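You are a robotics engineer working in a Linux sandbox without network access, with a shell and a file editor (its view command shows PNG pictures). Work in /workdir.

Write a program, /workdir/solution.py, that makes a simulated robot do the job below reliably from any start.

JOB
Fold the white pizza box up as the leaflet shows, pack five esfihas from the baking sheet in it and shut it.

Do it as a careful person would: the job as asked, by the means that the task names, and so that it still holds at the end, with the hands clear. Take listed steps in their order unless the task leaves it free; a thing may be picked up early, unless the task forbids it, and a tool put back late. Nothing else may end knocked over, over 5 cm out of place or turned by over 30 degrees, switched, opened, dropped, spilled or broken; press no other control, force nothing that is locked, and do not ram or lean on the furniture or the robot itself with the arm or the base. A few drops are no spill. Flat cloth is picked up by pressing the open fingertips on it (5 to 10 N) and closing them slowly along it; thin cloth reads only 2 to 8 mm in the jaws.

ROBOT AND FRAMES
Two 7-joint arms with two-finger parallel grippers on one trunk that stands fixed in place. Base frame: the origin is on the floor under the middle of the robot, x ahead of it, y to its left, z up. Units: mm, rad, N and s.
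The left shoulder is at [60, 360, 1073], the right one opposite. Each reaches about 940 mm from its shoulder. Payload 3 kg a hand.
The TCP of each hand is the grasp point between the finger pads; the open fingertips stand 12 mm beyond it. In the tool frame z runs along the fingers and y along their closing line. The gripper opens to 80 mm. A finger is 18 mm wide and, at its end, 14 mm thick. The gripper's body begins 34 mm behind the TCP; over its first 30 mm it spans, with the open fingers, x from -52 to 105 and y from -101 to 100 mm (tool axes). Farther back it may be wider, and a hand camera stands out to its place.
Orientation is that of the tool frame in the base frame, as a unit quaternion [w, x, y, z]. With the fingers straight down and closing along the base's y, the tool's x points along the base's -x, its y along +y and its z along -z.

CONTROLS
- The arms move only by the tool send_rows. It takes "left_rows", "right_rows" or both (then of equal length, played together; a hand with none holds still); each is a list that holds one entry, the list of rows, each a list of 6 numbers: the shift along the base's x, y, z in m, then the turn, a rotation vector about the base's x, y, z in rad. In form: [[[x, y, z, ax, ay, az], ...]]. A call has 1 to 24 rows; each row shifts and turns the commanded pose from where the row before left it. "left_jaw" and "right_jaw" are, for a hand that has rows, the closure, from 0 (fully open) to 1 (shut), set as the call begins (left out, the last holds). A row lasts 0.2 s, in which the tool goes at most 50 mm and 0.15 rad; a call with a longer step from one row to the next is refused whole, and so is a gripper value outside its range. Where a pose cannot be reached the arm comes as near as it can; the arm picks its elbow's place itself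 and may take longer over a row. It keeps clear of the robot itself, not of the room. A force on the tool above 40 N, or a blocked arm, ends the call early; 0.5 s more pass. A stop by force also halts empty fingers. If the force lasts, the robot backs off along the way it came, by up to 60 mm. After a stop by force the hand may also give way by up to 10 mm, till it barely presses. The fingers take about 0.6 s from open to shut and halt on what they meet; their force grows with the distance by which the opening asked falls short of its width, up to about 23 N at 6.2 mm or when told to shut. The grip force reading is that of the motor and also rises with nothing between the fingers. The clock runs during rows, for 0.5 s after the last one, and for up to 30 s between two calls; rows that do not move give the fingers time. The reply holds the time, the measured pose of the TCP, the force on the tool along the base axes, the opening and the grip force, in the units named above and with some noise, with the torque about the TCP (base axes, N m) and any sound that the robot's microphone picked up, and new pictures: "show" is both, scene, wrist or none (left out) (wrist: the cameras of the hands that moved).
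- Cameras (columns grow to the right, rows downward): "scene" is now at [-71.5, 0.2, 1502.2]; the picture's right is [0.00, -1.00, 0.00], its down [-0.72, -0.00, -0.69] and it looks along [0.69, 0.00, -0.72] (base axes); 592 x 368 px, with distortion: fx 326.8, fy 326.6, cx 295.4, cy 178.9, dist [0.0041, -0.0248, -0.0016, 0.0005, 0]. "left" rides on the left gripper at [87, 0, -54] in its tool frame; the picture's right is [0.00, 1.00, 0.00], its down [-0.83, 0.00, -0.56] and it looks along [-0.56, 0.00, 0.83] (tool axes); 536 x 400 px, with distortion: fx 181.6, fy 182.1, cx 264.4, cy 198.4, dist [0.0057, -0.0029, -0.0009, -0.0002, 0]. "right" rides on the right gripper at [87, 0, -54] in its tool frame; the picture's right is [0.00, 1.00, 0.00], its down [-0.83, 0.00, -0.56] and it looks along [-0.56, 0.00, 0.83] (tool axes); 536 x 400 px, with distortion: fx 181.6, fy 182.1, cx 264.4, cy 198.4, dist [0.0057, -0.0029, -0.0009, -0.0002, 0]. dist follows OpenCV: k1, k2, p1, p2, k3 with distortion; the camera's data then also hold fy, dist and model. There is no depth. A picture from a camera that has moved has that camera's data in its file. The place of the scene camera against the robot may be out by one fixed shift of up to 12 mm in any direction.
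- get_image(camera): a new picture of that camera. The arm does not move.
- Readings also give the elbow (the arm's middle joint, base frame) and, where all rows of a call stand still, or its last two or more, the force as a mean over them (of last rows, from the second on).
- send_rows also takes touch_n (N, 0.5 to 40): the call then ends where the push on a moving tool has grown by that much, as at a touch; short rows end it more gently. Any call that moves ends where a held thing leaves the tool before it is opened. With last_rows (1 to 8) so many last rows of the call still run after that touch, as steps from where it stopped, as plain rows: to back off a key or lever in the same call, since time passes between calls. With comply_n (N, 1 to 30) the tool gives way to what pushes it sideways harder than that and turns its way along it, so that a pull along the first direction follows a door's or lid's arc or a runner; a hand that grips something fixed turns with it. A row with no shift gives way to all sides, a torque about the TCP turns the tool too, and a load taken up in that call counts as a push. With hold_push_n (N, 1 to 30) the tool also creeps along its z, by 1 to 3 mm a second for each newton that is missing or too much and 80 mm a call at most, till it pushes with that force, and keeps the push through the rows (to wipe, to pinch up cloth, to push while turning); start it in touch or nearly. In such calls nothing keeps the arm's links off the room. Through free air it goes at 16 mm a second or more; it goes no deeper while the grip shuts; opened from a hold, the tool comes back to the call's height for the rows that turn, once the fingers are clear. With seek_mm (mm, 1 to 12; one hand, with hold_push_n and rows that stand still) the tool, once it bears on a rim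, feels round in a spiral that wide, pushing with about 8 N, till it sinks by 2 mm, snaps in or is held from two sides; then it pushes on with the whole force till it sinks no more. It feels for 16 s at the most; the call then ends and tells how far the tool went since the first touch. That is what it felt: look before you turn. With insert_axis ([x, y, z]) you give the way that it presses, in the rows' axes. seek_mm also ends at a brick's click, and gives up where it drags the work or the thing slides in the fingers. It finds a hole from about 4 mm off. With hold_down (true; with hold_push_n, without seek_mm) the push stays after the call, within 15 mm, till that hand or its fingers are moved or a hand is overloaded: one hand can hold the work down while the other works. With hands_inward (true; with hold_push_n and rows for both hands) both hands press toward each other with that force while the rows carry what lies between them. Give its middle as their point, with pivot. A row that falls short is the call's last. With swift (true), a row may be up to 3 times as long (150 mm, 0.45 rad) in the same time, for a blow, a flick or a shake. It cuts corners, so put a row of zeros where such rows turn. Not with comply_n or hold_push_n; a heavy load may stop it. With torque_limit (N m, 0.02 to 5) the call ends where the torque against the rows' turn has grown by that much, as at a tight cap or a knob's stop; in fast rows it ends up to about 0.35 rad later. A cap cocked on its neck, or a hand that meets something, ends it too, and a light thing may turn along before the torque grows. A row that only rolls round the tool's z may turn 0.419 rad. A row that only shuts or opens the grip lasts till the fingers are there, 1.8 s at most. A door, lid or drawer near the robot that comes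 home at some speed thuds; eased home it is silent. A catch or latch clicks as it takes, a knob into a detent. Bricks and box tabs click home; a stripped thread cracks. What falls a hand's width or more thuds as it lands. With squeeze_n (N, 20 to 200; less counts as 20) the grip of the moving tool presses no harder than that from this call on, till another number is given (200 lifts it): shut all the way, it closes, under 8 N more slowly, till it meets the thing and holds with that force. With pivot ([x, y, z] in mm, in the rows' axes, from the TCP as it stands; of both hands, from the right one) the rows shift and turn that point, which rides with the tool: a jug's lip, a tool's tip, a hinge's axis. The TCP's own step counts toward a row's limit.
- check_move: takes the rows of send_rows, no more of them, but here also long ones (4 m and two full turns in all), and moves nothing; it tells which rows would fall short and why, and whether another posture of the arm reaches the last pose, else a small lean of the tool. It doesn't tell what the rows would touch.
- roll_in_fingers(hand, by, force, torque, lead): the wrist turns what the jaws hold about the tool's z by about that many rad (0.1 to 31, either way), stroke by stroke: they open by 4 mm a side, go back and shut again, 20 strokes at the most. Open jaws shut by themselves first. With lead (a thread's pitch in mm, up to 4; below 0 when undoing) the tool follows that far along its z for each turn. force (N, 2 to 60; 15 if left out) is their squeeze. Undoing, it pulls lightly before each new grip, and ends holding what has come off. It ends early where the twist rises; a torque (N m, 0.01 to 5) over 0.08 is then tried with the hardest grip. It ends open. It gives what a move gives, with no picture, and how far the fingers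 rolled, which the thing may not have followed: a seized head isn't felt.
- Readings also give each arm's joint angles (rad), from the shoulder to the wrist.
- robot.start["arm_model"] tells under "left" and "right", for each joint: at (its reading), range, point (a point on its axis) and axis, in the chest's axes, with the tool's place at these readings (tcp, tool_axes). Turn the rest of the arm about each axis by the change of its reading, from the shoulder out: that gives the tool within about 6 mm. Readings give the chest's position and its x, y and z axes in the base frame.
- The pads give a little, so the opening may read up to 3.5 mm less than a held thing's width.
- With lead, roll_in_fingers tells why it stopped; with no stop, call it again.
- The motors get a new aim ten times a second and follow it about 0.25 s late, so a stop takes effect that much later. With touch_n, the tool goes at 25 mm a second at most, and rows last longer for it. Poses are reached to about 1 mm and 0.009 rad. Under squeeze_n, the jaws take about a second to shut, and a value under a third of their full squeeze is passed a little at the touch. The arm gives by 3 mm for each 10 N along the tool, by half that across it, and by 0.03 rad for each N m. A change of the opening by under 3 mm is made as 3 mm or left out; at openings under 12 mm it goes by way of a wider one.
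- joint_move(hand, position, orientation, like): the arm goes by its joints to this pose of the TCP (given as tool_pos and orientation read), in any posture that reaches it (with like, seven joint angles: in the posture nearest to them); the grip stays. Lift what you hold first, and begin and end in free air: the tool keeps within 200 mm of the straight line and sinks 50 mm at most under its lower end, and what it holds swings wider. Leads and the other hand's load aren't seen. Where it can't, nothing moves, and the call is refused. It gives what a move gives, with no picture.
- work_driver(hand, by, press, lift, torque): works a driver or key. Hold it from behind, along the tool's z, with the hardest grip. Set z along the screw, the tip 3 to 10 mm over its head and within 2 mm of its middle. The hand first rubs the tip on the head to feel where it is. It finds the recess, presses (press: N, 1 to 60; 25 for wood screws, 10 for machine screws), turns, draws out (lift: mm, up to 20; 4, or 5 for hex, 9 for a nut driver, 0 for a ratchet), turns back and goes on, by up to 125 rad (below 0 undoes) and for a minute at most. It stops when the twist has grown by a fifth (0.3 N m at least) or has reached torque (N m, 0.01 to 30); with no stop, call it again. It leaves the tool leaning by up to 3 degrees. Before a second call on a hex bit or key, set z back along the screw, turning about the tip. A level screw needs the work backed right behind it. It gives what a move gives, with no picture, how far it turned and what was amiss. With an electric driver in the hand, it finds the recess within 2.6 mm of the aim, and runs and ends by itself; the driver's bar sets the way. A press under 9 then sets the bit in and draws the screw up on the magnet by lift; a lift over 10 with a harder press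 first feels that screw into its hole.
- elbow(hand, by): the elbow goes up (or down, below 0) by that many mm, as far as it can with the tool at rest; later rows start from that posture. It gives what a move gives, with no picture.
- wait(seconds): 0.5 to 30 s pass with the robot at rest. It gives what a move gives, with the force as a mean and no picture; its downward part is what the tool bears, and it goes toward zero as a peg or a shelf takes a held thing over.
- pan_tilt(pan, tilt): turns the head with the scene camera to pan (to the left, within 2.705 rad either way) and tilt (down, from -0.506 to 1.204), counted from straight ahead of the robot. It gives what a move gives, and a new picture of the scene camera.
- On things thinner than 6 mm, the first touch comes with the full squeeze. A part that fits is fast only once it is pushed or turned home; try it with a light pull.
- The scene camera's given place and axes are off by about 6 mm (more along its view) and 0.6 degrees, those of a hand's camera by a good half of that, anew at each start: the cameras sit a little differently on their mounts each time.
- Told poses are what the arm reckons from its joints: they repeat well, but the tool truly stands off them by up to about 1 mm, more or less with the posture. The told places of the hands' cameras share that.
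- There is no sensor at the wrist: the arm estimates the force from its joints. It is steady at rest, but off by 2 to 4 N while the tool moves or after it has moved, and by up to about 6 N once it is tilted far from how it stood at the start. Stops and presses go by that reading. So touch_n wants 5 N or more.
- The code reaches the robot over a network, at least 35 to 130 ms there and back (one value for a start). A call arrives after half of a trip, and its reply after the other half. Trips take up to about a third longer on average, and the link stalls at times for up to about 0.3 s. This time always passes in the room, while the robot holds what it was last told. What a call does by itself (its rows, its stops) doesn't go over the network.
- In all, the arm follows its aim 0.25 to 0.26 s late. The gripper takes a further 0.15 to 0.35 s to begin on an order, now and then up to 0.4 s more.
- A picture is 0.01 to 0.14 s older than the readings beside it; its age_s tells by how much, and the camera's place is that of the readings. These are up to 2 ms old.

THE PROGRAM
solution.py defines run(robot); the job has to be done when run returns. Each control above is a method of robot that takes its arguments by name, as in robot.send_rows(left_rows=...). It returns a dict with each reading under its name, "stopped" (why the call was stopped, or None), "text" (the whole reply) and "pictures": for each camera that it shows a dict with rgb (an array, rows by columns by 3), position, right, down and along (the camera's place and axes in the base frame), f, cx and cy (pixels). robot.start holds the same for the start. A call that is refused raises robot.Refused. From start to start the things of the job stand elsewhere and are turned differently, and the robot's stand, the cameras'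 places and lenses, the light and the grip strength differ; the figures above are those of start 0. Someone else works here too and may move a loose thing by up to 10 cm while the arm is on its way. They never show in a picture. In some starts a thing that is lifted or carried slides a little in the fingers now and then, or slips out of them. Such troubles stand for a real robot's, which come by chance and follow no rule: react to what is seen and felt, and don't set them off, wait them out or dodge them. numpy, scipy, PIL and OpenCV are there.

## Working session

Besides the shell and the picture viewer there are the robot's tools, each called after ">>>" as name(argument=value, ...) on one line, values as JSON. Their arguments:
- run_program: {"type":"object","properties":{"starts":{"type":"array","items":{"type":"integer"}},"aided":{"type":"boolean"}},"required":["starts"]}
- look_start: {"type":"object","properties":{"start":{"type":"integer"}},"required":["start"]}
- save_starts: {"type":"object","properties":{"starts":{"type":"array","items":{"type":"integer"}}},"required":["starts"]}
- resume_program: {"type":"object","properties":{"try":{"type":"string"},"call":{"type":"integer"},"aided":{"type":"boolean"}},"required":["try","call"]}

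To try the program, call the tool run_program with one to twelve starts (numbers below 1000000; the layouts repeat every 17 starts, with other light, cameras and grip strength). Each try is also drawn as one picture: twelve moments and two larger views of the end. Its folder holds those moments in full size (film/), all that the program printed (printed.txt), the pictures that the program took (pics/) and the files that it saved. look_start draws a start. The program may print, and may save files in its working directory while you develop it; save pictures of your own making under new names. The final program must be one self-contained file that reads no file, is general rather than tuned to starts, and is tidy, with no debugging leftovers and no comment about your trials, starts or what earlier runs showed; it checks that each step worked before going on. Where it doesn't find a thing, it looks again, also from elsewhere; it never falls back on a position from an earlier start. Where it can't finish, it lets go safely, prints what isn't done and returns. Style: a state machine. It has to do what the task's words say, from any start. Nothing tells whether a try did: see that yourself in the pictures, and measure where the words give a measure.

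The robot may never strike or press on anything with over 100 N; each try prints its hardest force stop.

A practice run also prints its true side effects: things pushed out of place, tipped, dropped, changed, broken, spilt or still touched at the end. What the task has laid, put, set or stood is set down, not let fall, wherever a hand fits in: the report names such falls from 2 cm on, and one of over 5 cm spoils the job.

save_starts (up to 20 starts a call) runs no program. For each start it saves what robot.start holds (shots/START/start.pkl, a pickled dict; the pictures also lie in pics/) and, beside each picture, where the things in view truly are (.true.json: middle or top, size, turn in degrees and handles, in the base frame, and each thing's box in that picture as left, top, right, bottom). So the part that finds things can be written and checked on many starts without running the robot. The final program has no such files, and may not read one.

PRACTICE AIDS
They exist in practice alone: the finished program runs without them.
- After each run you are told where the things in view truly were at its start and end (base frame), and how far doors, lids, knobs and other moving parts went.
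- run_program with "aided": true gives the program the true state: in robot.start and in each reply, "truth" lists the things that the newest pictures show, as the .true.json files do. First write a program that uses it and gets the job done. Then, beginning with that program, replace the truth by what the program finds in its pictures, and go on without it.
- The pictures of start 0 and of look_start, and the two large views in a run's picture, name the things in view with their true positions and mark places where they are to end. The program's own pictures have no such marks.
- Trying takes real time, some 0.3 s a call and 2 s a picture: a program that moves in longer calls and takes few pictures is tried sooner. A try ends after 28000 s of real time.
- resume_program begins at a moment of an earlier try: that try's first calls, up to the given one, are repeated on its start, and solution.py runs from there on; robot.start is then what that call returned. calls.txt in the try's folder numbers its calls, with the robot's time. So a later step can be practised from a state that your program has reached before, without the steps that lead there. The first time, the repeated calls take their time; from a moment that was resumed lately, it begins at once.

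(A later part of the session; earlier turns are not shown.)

```bash
cd /workdir && cat src/z_dev.py && cat build.sh && cat src/a_geom.py
```

```text
# ======== development harness ========
import pickle,time,traceback
np.set_printoptions(precision=1,suppress=True,linewidth=200)
TN={'left side':'near side','right side':'far side','left front ear':'near front ear','right front ear':'far front ear','left back ear':'near back ear','right back ear':'far back ear','left lid wing':'near wing','right lid wing':'far wing','lid flap':'flap'}
SH={'near side':'NS','far side':'FS','near front ear':'NFE','far front ear':'FFE','near back ear':'NBE','far back ear':'FBE','front wall':'FW','wall top':'WT','inner wall':'IW','back wall':'BW','lid':'LID','near wing':'NW','far wing':'FWg','flap':'FL'}
class Spy:
    def __init__(s,robot):
        s.robot=robot; s.Refused=robot.Refused; s.n=0; s.T={}; s.fresh=set(); s.last={}; s.f=open('log.txt','w'); s.E=[]; s.job=None
        s.start=dict(robot.start); s.truth(s.start)
        if RESUME: s.start.update(s.wait(seconds=0.5))
    def log(s,*a): print(*a,file=s.f); s.f.flush()
    def truth(s,r):
        if not r.get('truth'): return
        s.E=[t for t in r['truth'] if t['name']=='esfiha'] or s.E
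        for t in r['truth']:
            k=t['name'].replace('white pizza box','').strip() or 'box'; k=TN.get(k,k); s.T[k]=t; s.fresh.add(k)
    def changes(s):
        o=[]
        for k,t in s.T.items():
            if 'now' in t and abs(t['now']-s.last.get(k,0))>1.5: o.append('%s=%.0f'%(SH.get(k,k),t['now'])); s.last[k]=t['now']
        for k in ('box','baking sheet'):
            if k in s.T:
                t=s.T[k]; v=vec(*t['centre'],t['yaw'],t['tilt'])
                if np.abs(v-s.last.get(k,0)).max()>1.5: o.append(k+' %d %d %d y%d t%d'%tuple(v)); s.last[k]=v
        return ' '.join(o)
    def __getattr__(s,name):
        def call(**k):
            r=getattr(s.robot,name)(**k); s.n+=name!='get_image' or 1; s.truth(r)
            if name=='joint_move': s.log(' ',s.n,'UNWIND',k['hand'],vec(*r[k['hand']+'_joint angles']),r['stopped'] or '')
            if name=='send_rows':
                import sys
                fr=sys._getframe(); st=[]
                while fr:
                    if fr.f_locals.get('self') is s.job and fr.f_code.co_name not in('run','wrap'): st.append('%s:%d'%(fr.f_code.co_name,fr.f_lineno))
                    fr=fr.f_back
                b=s.job.frame; o=[]
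                for h in (LEFT,RIGHT):
                    if h+'_rows' in k:
                        q=r[h+'_orientation']; p=Frame(r[h+'_tool_pos'],Rotation.from_quat([*q[1:],q[0]]).as_matrix())
                        o.append('%s%s F%s g%.1f/%.0f%s'%(h[0].upper(),np.rint(b.local(p.world((0,0,12)))).astype(int),np.rint(vec(*r[h+'_ft_force'])@b.axes).astype(int),r[h+'_finger_gap'],r[h+'_gripper_force'],' J5=%.1f,%.1f'%tuple(r[h+'_joint angles'][4:6]) if abs(r[h+'_joint angles'][4])>1.7 else ''))
                s.log(' ',s.n,st[0] if st else '',*o,'|',s.changes(),*[l for l in r['text'].split('\n') if l.startswith('heard')],(r['stopped'] or '')[:110],r['text'].split('time_s')[0].strip()[:200] if 'short' in r['text'] else '')
            return r
        return call
    def dump(s,tag,views,prior,extra=None):
        pickle.dump(dict(tag=tag,views=[(v.name,{**v.picture,'rgb':cv2.imencode('.png',v.rgb)[1]},v.blockers) for v in views],mounts=dict(views[0].mounts),prior=prior,box=dict(s.job.box),T=dict(s.T),fresh=set(s.fresh),E=s.E,extra=extra),open('look_%03d.pkl'%s.n,'wb'))
def run(robot):
    spy=Spy(robot); job=spy.job=Job(spy); first='survey'
    if RESUME:
        d=pickle.loads(RESUME); first=d.pop('state'); job.arms.mounts.update(d.pop('mounts')); job.arms.aim={h:Frame(*f) for h,f in d.pop('aim').items()}
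        job.__dict__.update({k:Frame(*v[1:]) if isinstance(v,tuple) and v[:1]==('F',) else v for k,v in d.items()})
    look=job.look
    def wrap(*a,**k):
        prior=dict(job.box); spy.fresh=set(); t0=time.process_time()
        res=0
        try: res=look(*a,**k)
        except Setback:
            spy.log('LOOKFAIL'); res=None
            if not CRUTCH: raise
        finally:
            t=spy.T.get('box'); b=job.box; o=''
            if t: o='err %s'%vec(b['x']-t['centre'][0],b['y']-t['centre'][1],b['z']+1.3-t['centre'][2],wrapped(b['yaw']-t['yaw']))+('' if 'box' in spy.fresh else '(stale)')
            spy.log('LOOK',spy.n,o,'agr %.2f n%d %.0fs'%(agreement(b,job.views),len(job.views),time.process_time()-t0),*['%s %.0f/%.0f%s'%(SH[n],b[n],spy.T[n]['now'],'' if n in spy.fresh else '?') for n in CREASES if n in spy.T and (n in a or abs(b[n]-spy.T[n]['now'])>6)],spy.changes())
            spy.dump(a,job.views,prior,{**k,'locked':list(job.locked),'holder':job.holder})
        if CRUTCH and 'box' in spy.fresh:
            if res is None or np.hypot(b['x']-t['centre'][0],b['y']-t['centre'][1])>6 or abs(wrapped(b['yaw']-t['yaw']))>3:
                spy.log('CRUTCH pose'); b.update(x=t['centre'][0],y=t['centre'][1],yaw=t['yaw']); res=np.hypot(b['x']-prior['x'],b['y']-prior['y'])
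        for n in a:
            if CRUTCH and n in spy.fresh and abs(b[n]-spy.T[n]['now'])>10: spy.log('CRUTCH',n); b[n]=spy.T[n]['now']
        return res or 0
    job.look=wrap
    pick=job.pick_esfiha
    def wrap2(m,o):
        r=pick(m,o); t=min(spy.E,key=lambda t:np.linalg.norm(t['centre']-r[0])); spy.log('PICK',r[0],r[1],'rough err',(m-t['centre'])[:2],'err',r[0]-t['centre']+9*Z,'squeeze',job.arms.squeeze(RIGHT)); return r
    job.pick_esfiha=wrap2
    lib=job.look_in_box
    def wrap3():
        r=lib(); spy.log('INBOX',*[job.frame.local(p)[:2] for p in r],'true',*[np.rint(job.frame.local(t['centre'])) for t in spy.E if abs(job.frame.local(t['centre'])[1])<110]); return r
    job.look_in_box=wrap3
    def stated(name,fn):
        def wrap():
            spy.log('STATE',name,'at call',spy.n,'t=%.0f'%job.arms.readings['time_s'],'table %.1f'%job.table,'edge',None if job.edge is None else vec(job.edge.origin[0],job.edge.yaw),'sheet',None if job.sheet is None else vec(*job.sheet.origin[:2],job.sheet.yaw),'clock',time.strftime('%M:%S'))
            d={k:('F',v.origin,v.axes) if isinstance(v,Frame) else v for k,v in job.__dict__.items() if k not in('arms','views','first_look') and not callable(v)}
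            pickle.dump({**d,'state':name,'mounts':dict(job.arms.mounts),'aim':{h:(f.origin,f.axes) for h,f in job.arms.aim.items()}},open('state_%03d.pkl'%spy.n,'wb'))
            if name==STOP: raise KeyboardInterrupt
            try:
                nxt=fn()
                if name=='calibrate': spy.dump('cal',job.views,dict(job.box)); spy.log('MOUNTS',*[vec(*[job.arms.mounts[c,i] for i in range(6)]) for c in('scene',LEFT,RIGHT)])
                return nxt
            except Setback as e:
                spy.log('SETBACK',name,e,'JL',vec(*job.arms.readings['left_joint angles']),'JR',vec(*job.arms.readings['right_joint angles']))
                if sum(job.setbacks.values())>=MAXSET: print('SETBACK',name,spy.n,str(e)[:100]); raise KeyboardInterrupt
                raise
        return wrap
    for name in STATES: setattr(job,name,stated(name,getattr(job,name)))
    try: job.run(first)
    except (Setback,KeyboardInterrupt): pass
    except Exception: print(traceback.format_exc()[-700:])
    spy.log('END',spy.n,spy.changes())
CRUTCH=True; MAXSET=3
STATES='regroup survey overhang calibrate near_side far_side far_ears near_ears front_wall roll_over lock_tabs back_wall wings flap iron_wings pack shut_lid'.split()
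#!/bin/bash
# ./build.sh final | ./build.sh dev [STOP|-] [state.pkl]
cd /workdir; cat src/[a-e]_*.py > solution.py
if [ "$1" = dev ]; then cat src/z_dev.py >> solution.py
python3 - "$2" "$3" >> solution.py <<'P'
import sys
print('STOP=%r'%sys.argv[1]); print('RESUME=%r'%(open(sys.argv[2],'rb').read() if sys.argv[2] else None))
P
fi; python3 -c "import ast;ast.parse(open('/workdir/solution.py').read())" && wc -l solution.py
"""Fold the pizza box as the leaflet shows, pack the esfihas in it and shut it.

Lengths are in mm, angles in degrees, forces in N. The box's frame lies under the middle of its
base, with y towards the lid and x towards the side that is far from the robot.
"""
from collections import Counter, namedtuple
from contextlib import suppress

import cv2
import numpy as np
from scipy.spatial.transform import Rotation

# ---------------------------------------------------------------------------------------------
# Geometry

X, Y, Z = np.eye(3)
LEFT, RIGHT = 'left', 'right'


def vec(*values):
    return np.array(values, float)


def sind(angle):
    return np.sin(np.radians(angle))


def cosd(angle):
    return np.cos(np.radians(angle))


def wrapped(angle):
    return (angle + 180) % 360 - 180


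def turn(axis, angle):
    cross = np.array([[0, -axis[2], axis[1]], [axis[2], 0, -axis[0]], [-axis[1], axis[0], 0]])
    return np.eye(3) + sind(angle) * cross + (1 - cosd(angle)) * cross @ cross


def rotation_vector(matrix):
    return Rotation.from_matrix(matrix).as_rotvec()


def unit(vectors):
    return vectors / (np.linalg.norm(vectors, axis=-1, keepdims=True) + 1e-9)


def hand_down(camera, lean_x=0, lean_y=0):
    """A hand that points down, its camera on that heading, its top leaning to +x and +y."""
    return turn(X, -lean_y) @ turn(Y, lean_x) @ turn(Z, camera - 180) @ np.diag([-1.0, 1, -1])


class Frame:
    """A place and a set of axes in the robot's base frame."""

    def __init__(self, origin, axes):
        self.origin, self.axes = np.array(origin, float), axes

    @classmethod
    def level(cls, x, y, z, yaw):
        return cls((x, y, z), turn(Z, yaw))

    @property
    def yaw(self):
        return np.degrees(np.arctan2(self.axes[1, 0], self.axes[0, 0]))

    def world(self, points):
        return self.origin + np.asarray(points, float) @ self.axes.T

    def local(self, points):
        return (np.asarray(points, float) - self.origin) @ self.axes

    def sub(self, point, axes=np.eye(3)):
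        return Frame(self.world(point), self.axes @ axes)

    def turned(self, pivot, axis, angle):
        return self.sub(pivot, turn(axis, angle)).sub(-vec(*pivot))

    def towards(self, other, share):
        swing = Rotation.from_rotvec(share * rotation_vector(other.axes @ self.axes.T))
        return Frame(self.origin + share * (other.origin - self.origin),
                     swing.as_matrix() @ self.axes)

    def tip(self, point, axes, spot=(0, 0, 12)):
        """The hand's pose that brings `spot` of the tool (the fingertips) to a local point."""
        return Frame(self.world(point) - self.axes @ axes @ vec(*spot), self.axes @ axes)

    def shifted(self, shift):
        return Frame(self.origin + shift, self.axes)
```

```bash
cd /workdir && for s in 1 3; do echo == $s; cut -c1-230 runs/070_start$s/log.txt | head -70; done
```

```text
== 1
STATE survey at call 0 t=0 table 740.0 edge None sheet None clock 56:29
  1 survey:1074 L[-103  101  308] F[ 2 -1 -2] g79.9/0 R[-102 -320  308] F[ 0  2 -1] g79.9/0 | box 642 258 745 y-32 t2 baking sheet 584 -151 745 y-135 t0  
STATE overhang at call 4 t=2 table 740.0 edge [404.2  -0. ] sheet [ 575.2 -147.    45.8] clock 57:23
  5 overhang:1104 L[-28 219 115] F[ 1  0 -2] g0.0/22 R[-52 -65 115] F[ 1  1 -2] g0.0/22 |   
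LOOK 7 err [-1.4 -1.  -3.7  0.4] agr 0.52 n2 5s 
  8 overhang:1112 L[-29 219  26] F[ 1  1 -2] g0.0/22 R[-52 -64  27] F[1 1 0] g0.0/22 |   
  9 overhang:1119 R[-51 -63   8] F[2 2 0] g0.0/23 | box 643 258 743 y-32 t1 stopped in row 8 (right hand): the force on the tool changed by as much as was asked; the commanded pose now l 
  10 overhang:1123 L[-28 219   8] F[-1 -1  4] g0.0/22 R[-52 -65   8] F[1 4 5] g0.0/23 |   
  11 overhang:1123 L[-28 219   7] F[-2 -2  7] g0.0/22 R[-52 -65   8] F[1 2 6] g0.0/23 |   
  12 overhang:1123 L[-28 219   7] F[-2 -3  9] g0.0/22 R[-52 -65   7] F[1 1 8] g0.0/22 |   
  13 overhang:1123 L[-28 219   7] F[-3 -3 11] g0.0/22 R[-52 -65   7] F[1 0 9] g0.0/23 |   
  14 overhang:1130 L[-75 191   8] F[ 2 -1  0] g0.0/22 R[-66 -91   9] F[0 3 1] g0.0/0 | box 613 252 742 y-26 t0 stopped in row 10 (right hand): the force on the tool passed its limit at 40 N (the readings are from after th 
SETBACK overhang stopped in row 10 (right hand): the force on the tool passed its limit at 40 N (the readings are from after the stop); the commanded pose is now the measured one JL [-0.3  0.8  0.   1.8  0.5  0.7 -0.6] JR [0.6 1. 
  15 back_off:1019 L[-88 209  68] F[ 1  0 -2] g0.0/22 |   
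  16 back_off:1019 R[ -53 -110   68] F[ 0  2 -4] g0.0/0 |   
STATE regroup at call 16 t=44 table 740.0 edge [404.2  -0. ] sheet [ 575.2 -147.    45.8] clock 59:03
  17 regroup:1062 L[-171  202  299] F[ 1  0 -2] g79.9/0 R[  53 -160  219] F[ 0  1 -2] g79.8/0 |   
LOOK 19 err [-1.9 -1.1 -1.7  0.6] agr 0.65 n2 6s 
STATE overhang at call 19 t=46 table 740.0 edge [404.2  -0. ] sheet [ 575.2 -147.    45.8] clock 59:15
  20 overhang:1104 L[-30 218 114] F[ 1  0 -1] g0.0/24 R[-50 -63 115] F[2 2 1] g0.0/24 |   
LOOK 22 err [-3.1 -3.  -1.7  0.8] agr 0.50 n2 4s 
  23 overhang:1112 L[-29 219  26] F[ 2  1 -2] g0.0/24 R[-50 -64  26] F[ 1  1 -1] g0.0/24 |   
  24 overhang:1119 R[-50 -64   8] F[1 0 0] g0.0/25 |  stopped in row 7 (right hand): the force on the tool changed by as much as was asked; the commanded pose now l 
  25 overhang:1123 L[-30 219   7] F[ 1 -1  5] g0.0/24 R[-50 -63   8] F[0 0 5] g0.0/24 |   
  26 overhang:1123 L[-30 219   7] F[-1 -3  8] g0.0/24 R[-50 -63   8] F[2 1 4] g0.0/24 |   
  27 overhang:1123 L[-30 219   7] F[ 1 -2 10] g0.0/24 R[-50 -64   7] F[ 1 -1  8] g0.0/24 |   
  28 overhang:1130 L[-82 194   8] F[1 2 1] g0.0/24 R[-66 -88   8] F[1 1 0] g0.0/24 | box 580 249 742 y-20 t0 stopped in row 11 (right hand): the force on the tool passed its limit at 40 N (the readings are from after th 
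SETBACK overhang stopped in row 11 (right hand): the force on the tool passed its limit at 40 N (the readings are from after the stop); the commanded pose is now the measured one JL [-0.3  0.6  0.1  2.   0.5  0.6 -0.7] JR [0.6 0.9
  29 back_off:1019 L[-92 213  68] F[ 1 -1 -2] g0.0/24 |   
  30 back_off:1019 R[ -56 -108   68] F[ 1  2 -2] g0.0/0 |   
STATE regroup at call 30 t=70 table 740.0 edge [404.2  -0. ] sheet [ 575.2 -147.    45.8] clock 00:17
  31 regroup:1062 L[-65 123 299] F[ 0  0 -1] g79.9/0 R[ 117 -261  219] F[ 1  1 -1] g79.9/0 |   
LOOK 34 err [-3.  -1.3 -0.7  0.5] agr 0.68 n3 8s 
STATE overhang at call 34 t=73 table 740.0 edge [404.2  -0. ] sheet [ 575.2 -147.    45.8] clock 00:35
  35 overhang:1104 L[-31 219 114] F[ 1  0 -1] g0.0/24 R[-49 -63 115] F[-1  2 -1] g0.0/24 |   
LOOK 37 err [-2.8 -2.9 -0.7  0.7] agr 0.50 n2 5s 
  38 overhang:1112 L[-30 218  27] F[ 1  0 -2] g0.0/24 R[-49 -63  26] F[ 2  1 -1] g0.0/24 |   
  39 overhang:1119 R[-48 -63   8] F[1 2 0] g0.0/23 |  stopped in row 8 (right hand): the force on the tool changed by as much as was asked; the commanded pose now l 
  40 overhang:1123 L[-31 218   7] F[-1 -2  7] g0.0/24 R[-48 -63   8] F[2 3 4] g0.0/24 |   
  41 overhang:1123 L[-31 218   7] F[-2 -3  8] g0.0/24 R[-48 -63   7] F[1 2 8] g0.0/24 |   
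  42 overhang:1123 L[-31 218   7] F[-3 -4 11] g0.0/24 R[-48 -63   7] F[1 2 7] g0.0/23 |   
  43 overhang:1123 L[-31 218   6] F[-3 -4 12] g0.0/24 R[-48 -63   7] F[1 1 9] g0.0/24 |   
  44 overhang:1130 L[-85 195   8] F[-1 -1  3] g0.0/24 R[-66 -86   9] F[ 0  1 -3] g1.8/0 | box 549 244 742 y-14 t1 stopped in row 12 (right hand): the force on the tool passed its limit at 40 N (the readings are from after th 
SETBACK overhang stopped in row 12 (right hand): the force on the tool passed its limit at 40 N (the readings are from after the stop); the commanded pose is now the measured one JL [-0.4  0.5  0.1  2.2  0.6  0.5 -0.8] JR [0.6 0.9
  45 back_off:1019 L[-93 215  68] F[ 1  0 -1] g0.0/24 |   
  46 back_off:1019 R[ -57 -108   68] F[ 1  1 -2] g0.0/0 | box 558 238 743 y-17 t1  
STATE regroup at call 46 t=101 table 740.0 edge [404.2  -0. ] sheet [ 575.2 -147.    45.8] clock 02:07
  47 regroup:1062 L[-60 235 299] F[1 1 0] g79.9/0 R[  83 -164  218] F[ 0  3 -2] g79.9/0 |   
LOOK 49 err [-1.7 -2.  -1.7  0.9] agr 0.59 n2 5s 
STATE overhang at call 49 t=103 table 740.0 edge [404.2  -0. ] sheet [ 575.2 -147.    45.8] clock 02:25
  50 overhang:1104 L[-31 218 115] F[1 0 0] g0.0/21 R[-49 -63 115] F[1 1 0] g0.0/24 |   
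LOOK 52 err [-2.5 -3.5 -1.7  1. ] agr 0.48 n2 5s 
  53 overhang:1112 L[-31 219  26] F[ 2 -1 -2] g0.0/20 R[-48 -63  27] F[ 1  0 -2] g0.0/24 |   
  54 overhang:1119 R[-48 -62   8] F[ 0  0 -1] g0.0/24 | box 556 240 742 y-16 t0 stopped in row 8 (right hand): the force on the tool changed by as much as was asked; the commanded pose now l 
  55 overhang:1123 L[-31 218   8] F[-1 -2  6] g0.0/20 R[-48 -63   8] F[3 1 4] g0.0/25 |   
  56 overhang:1123 L[-31 218   7] F[-1 -3  9] g0.0/20 R[-48 -63   8] F[2 1 5] g0.0/24 |   
  57 overhang:1123 L[-31 218   7] F[-2 -4 12] g0.0/20 R[-48 -63   7] F[2 0 7] g0.0/24 |   
  58 overhang:1130 L[-44 214   8] F[1 1 0] g0.0/21 R[-53 -66  10] F[0 3 2] g9.8/0 | box 548 239 742 y-14 t0 stopped in row 5 (right hand): the force on the tool passed its limit at 40 N (the readings are from after the 
SETBACK overhang stopped in row 5 (right hand): the force on the tool passed its limit at 40 N (the readings are from after the stop); the commanded pose is now the measured one JL [-0.4  0.6  0.1  2.2  0.5  0.5 -0.7] JR [0.6 0.8 
END 58 
== 3
STATE survey at call 0 t=0 table 740.0 edge None sheet None clock 56:28
  1 survey:1074 L[-103  100  308] F[ 2 -2 -2] g80.1/0 R[-103 -320  308] F[2 0 0] g80.1/0 | box 639 300 742 y-15 t0 baking sheet 605 -23 745 y107 t0  
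STATE overhang at call 4 t=2 table 740.0 edge [403.3  -0.1] sheet [598.3 -24.  106.5] clock 57:21
  5 overhang:1104 L[-31 218 114] F[ 2  0 -2] g0.0/27 R[-48 -63 114] F[ 4  0 -1] g0.0/24 |   
LOOK 7 err [-5.1 -0.7 -0.7 -0.3] agr 0.69 n2 5s 
  8 overhang:1112 L[-32 218  27] F[3 1 0] g0.0/27 R[-48 -62  27] F[ 3  1 -3] g0.0/24 |   
  9 overhang:1119 R[-48 -63   8] F[ 2  0 -1] g0.0/24 |  stopped in row 8 (right hand): the force on the tool changed by as much as was asked; the commanded pose now l 
  10 overhang:1123 L[-31 218   7] F[-2 -3  5] g0.0/27 R[-48 -63   7] F[3 1 3] g0.0/25 |   
  11 overhang:1123 L[-31 218   7] F[-2 -2  7] g0.0/27 R[-48 -63   7] F[3 0 4] g0.0/24 |   
  12 overhang:1123 L[-31 218   6] F[-3 -3 11] g0.0/27 R[-48 -63   7] F[ 2 -1  8] g0.0/24 |   
  13 overhang:1123 L[-31 218   6] F[-4 -4 12] g0.0/27 R[-48 -63   7] F[ 2 -1  7] g0.0/24 |   
  14 overhang:1123 L[-31 218   6] F[-4 -4 14] g0.0/27 R[-48 -63   7] F[ 2 -1  7] g0.0/25 |   
  15 overhang:1130 L[-96 195   8] F[0 0 5] g0.0/0 R[-85 -88   8] F[ 2 -2  6] g0.0/25 | box 597 296 742 y-11 t0 stopped in row 13 (left hand): the force on the tool passed its limit at 40 N (the readings are from after the 
SETBACK overhang stopped in row 13 (left hand): the force on the tool passed its limit at 40 N (the readings are from after the stop); the commanded pose is now the measured one JL [-0.3  0.6 -0.   2.   0.6  0.6 -0.8] JR [0.7 1.  
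  16 back_off:1019 L[-103  216   67] F[ 3  0 -4] g0.0/0 |   
  17 back_off:1019 R[ -79 -110   68] F[ 2  2 -1] g0.0/25 |   
STATE regroup at call 17 t=45 table 740.0 edge [403.3  -0.1] sheet [598.3 -24.  106.5] clock 58:46
  18 regroup:1062 L[-102  242  299] F[ 1  0 -1] g79.6/0 R[  12 -166  219] F[ 2  1 -1] g80.1/0 |   
LOOK 21 err [-4.3 -3.5 -0.7 -0. ] agr 0.70 n3 9s 
STATE overhang at call 21 t=47 table 740.0 edge [403.3  -0.1] sheet [598.3 -24.  106.5] clock 59:05
  22 overhang:1104 L[-33 218 114] F[ 0  2 -1] g0.0/27 R[-47 -63 114] F[ 2  1 -1] g0.0/27 |   
LOOK 24 err [-5.2 -1.2 -0.7  0.1] agr 0.69 n2 4s 
  25 overhang:1112 L[-33 217  26] F[ 3  1 -1] g0.0/27 R[-47 -63  27] F[ 1  0 -1] g0.0/27 |   
  26 overhang:1119 R[-46 -62   7] F[2 0 0] g0.0/27 |  stopped in row 8 (right hand): the force on the tool changed by as much as was asked; the commanded pose now l 
  27 overhang:1123 L[-33 218   7] F[2 0 5] g0.0/27 R[-47 -63   7] F[3 1 4] g0.0/27 |   
  28 overhang:1123 L[-33 218   7] F[ 0 -1 10] g0.0/27 R[-47 -63   7] F[3 0 7] g0.0/27 |   
  29 overhang:1123 L[-33 218   7] F[ 0 -1 11] g0.0/27 R[-48 -63   7] F[ 2 -1  9] g0.0/27 |   
  30 overhang:1130 L[-69 207   7] F[1 2 1] g0.0/28 R[-69 -73   9] F[2 3 2] g0.9/0 | box 572 294 742 y-8 t0 stopped in row 8 (right hand): the force on the tool passed its limit at 40 N (the readings are from after the 
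SETBACK overhang stopped in row 8 (right hand): the force on the tool passed its limit at 40 N (the readings are from after the stop); the commanded pose is now the measured one JL [-0.4  0.6  0.   2.1  0.6  0.6 -0.9] JR [0.7 1.  
  31 back_off:1019 L[-74 228  67] F[ 2  0 -2] g0.0/28 |   
  32 back_off:1019 R[-64 -98  67] F[ 3  1 -1] g0.0/0 |   
STATE regroup at call 32 t=74 table 740.0 edge [403.3  -0.1] sheet [598.3 -24.  106.5] clock 59:50
  33 regroup:1062 L[-32 135 298] F[ 3  2 -2] g80.1/0 R[  49 -281  219] F[ 3 -1 -2] g80.1/0 |   
LOOK 35 err [-4.8 -2.4 -0.7 -0. ] agr 0.67 n2 6s 
STATE overhang at call 35 t=76 table 740.0 edge [403.3  -0.1] sheet [598.3 -24.  106.5] clock 00:05
  36 overhang:1104 L[-34 218 114] F[ 0  1 -1] g0.0/27 R[-47 -63 114] F[3 0 0] g0.0/27 |   
LOOK 38 err [-5.1 -0.9 -0.7 -0.2] agr 0.69 n2 4s 
  39 overhang:1112 L[-32 217  27] F[ 1 -1 -2] g0.0/27 R[-47 -62  28] F[ 3 -1  0] g0.0/27 |   
  40 overhang:1119 R[-46 -63   8] F[1 0 0] g0.0/28 |  stopped in row 7 (right hand): the force on the tool changed by as much as was asked; the commanded pose now l 
  41 overhang:1123 L[-34 218   7] F[ 1 -2  7] g0.0/27 R[-46 -63   7] F[2 0 4] g0.0/27 |   
  42 overhang:1123 L[-34 218   7] F[-1 -3 10] g0.0/27 R[-46 -63   7] F[ 1 -1  7] g0.0/27 |   
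  43 overhang:1123 L[-34 218   7] F[-1 -3 12] g0.0/27 R[-46 -63   7] F[ 1 -2  9] g0.0/28 |   
  44 overhang:1123 L[-34 218   7] F[-1 -3 12] g0.0/27 R[-46 -63   6] F[ 0 -3 10] g0.0/27 |   
  45 overhang:1130 L[-75 204   9] F[3 1 1] g9.9/0 R[-69 -76   8] F[1 0 1] g0.0/27 | box 548 294 742 y-6 t0 stopped in row 10 (left hand): the force on the tool passed its limit at 40 N (the readings are from after the 
SETBACK overhang stopped in row 10 (left hand): the force on the tool passed its limit at 40 N (the readings are from after the stop); the commanded pose is now the measured one JL [-0.4  0.5  0.   2.3  0.6  0.6 -0.9] JR [0.7 0.9 
  46 let_go:1005 L[-74 204  12] F[ 0 -5 15] g38.5/0 | box 549 306 742 y-6 t0  
  47 let_go:1006 L[-79 226  67] F[ 3  0 -2] g40.0/0 |   
  48 back_off:1019 R[-67 -98  67] F[ 3  0 -1] g0.0/27 |   
STATE regroup at call 48 t=103 table 740.0 edge [403.3  -0.1] sheet [598.3 -24.  106.5] clock 00:46
  49 regroup:1062 L[-13 243 299] F[ 2  0 -2] g80.1/0 R[  50 -177  219] F[ 4  1 -1] g79.6/0 |   
LOOK 51 err [-4.4 -3.9 -0.7  0.1] agr 0.61 n2 6s 
STATE overhang at call 51 t=105 table 740.0 edge [403.3  -0.1] sheet [598.3 -24.  106.5] clock 00:58
  52 overhang:1104 L[-34 217 114] F[ 3  2 -2] g0.0/26 R[-47 -62 114] F[5 1 0] g0.0/28 |   
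LOOK 54 err [-5.5 -1.6 -0.7  0.3] agr 0.72 n2 4s 
  55 overhang:1112 L[-34 218  27] F[ 2 -1 -3] g0.0/26 R[-46 -63  26] F[1 0 0] g0.0/27 |   
  56 overhang:1119 R[-46 -62   7] F[2 0 1] g0.0/28 |  stopped in row 8 (right hand): the force on the tool changed by as much as was asked; the commanded pose now l 
  57 overhang:1123 L[-34 217   7] F[-1  0  5] g0.0/26 R[-46 -63   7] F[ 2 -2  6] g0.0/28 |   
  58 overhang:1123 L[-34 217   7] F[-2 -1 10] g0.0/26 R[-46 -63   7] F[ 2 -3  9] g0.0/28 |   
  59 overhang:1123 L[-34 217   7] F[-2  0 10] g0.0/25 R[-46 -63   7] F[ 1 -4 11] g0.0/27 |   
  60 overhang:1130 L[-110  177    7] F[6 6 7] g0.0/26 R[ -90 -105    7] F[ 5  0 10] g0.0/27 | box 502 283 741 y-1 t0  
  61 overhang:1132 L[-113  174  114] F[ 2 -1 -1] g0.0/26 R[ -92 -107  112] F[ 3  0 -2] g0.0/28 | box 500 282 742 y-1 t0  
STATE calibrate at call 61 t=130 table 740.0 edge [403.3  -0.1] sheet [598.3 -24.  106.5] clock 01:52
  62 calibrate:1143 L[ 50 189 211] F[ 1  0 -2] g79.6/0 R[  51 -110  191] F[2 0 0] g79.9/0 |   
LOOK 64 err [-4.2 -0.8 -0.7  0.4] agr 0.80 n2 4s 
  65 calibrate:1143 L[-48 190 209] F[ 2 -1 -2] g79.6/0 R[ -45 -112  190] F[4 1 0] g79.9/0 |   
  66 calibrate:1143 L[-53 190 208] F[ 2  1 -3] g79.6/0 R[ -50 -111  190] F[ 3  1 -1] g79.9/0 |   
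LOOK 68 err [ 6.4  3.3 -0.7  0.5] agr 0.66 n2 4s 
CRUTCH pose
  69 calibrate:1143 L[ -3 190 211] F[-1 -1 -2] g79.6/0 R[   2 -110  190] F[3 0 0] g79.9/0 |   
LOOK 71 err [ 1.4 -6.8 -0.7  0.6] agr 0.54 n2 5s 
```

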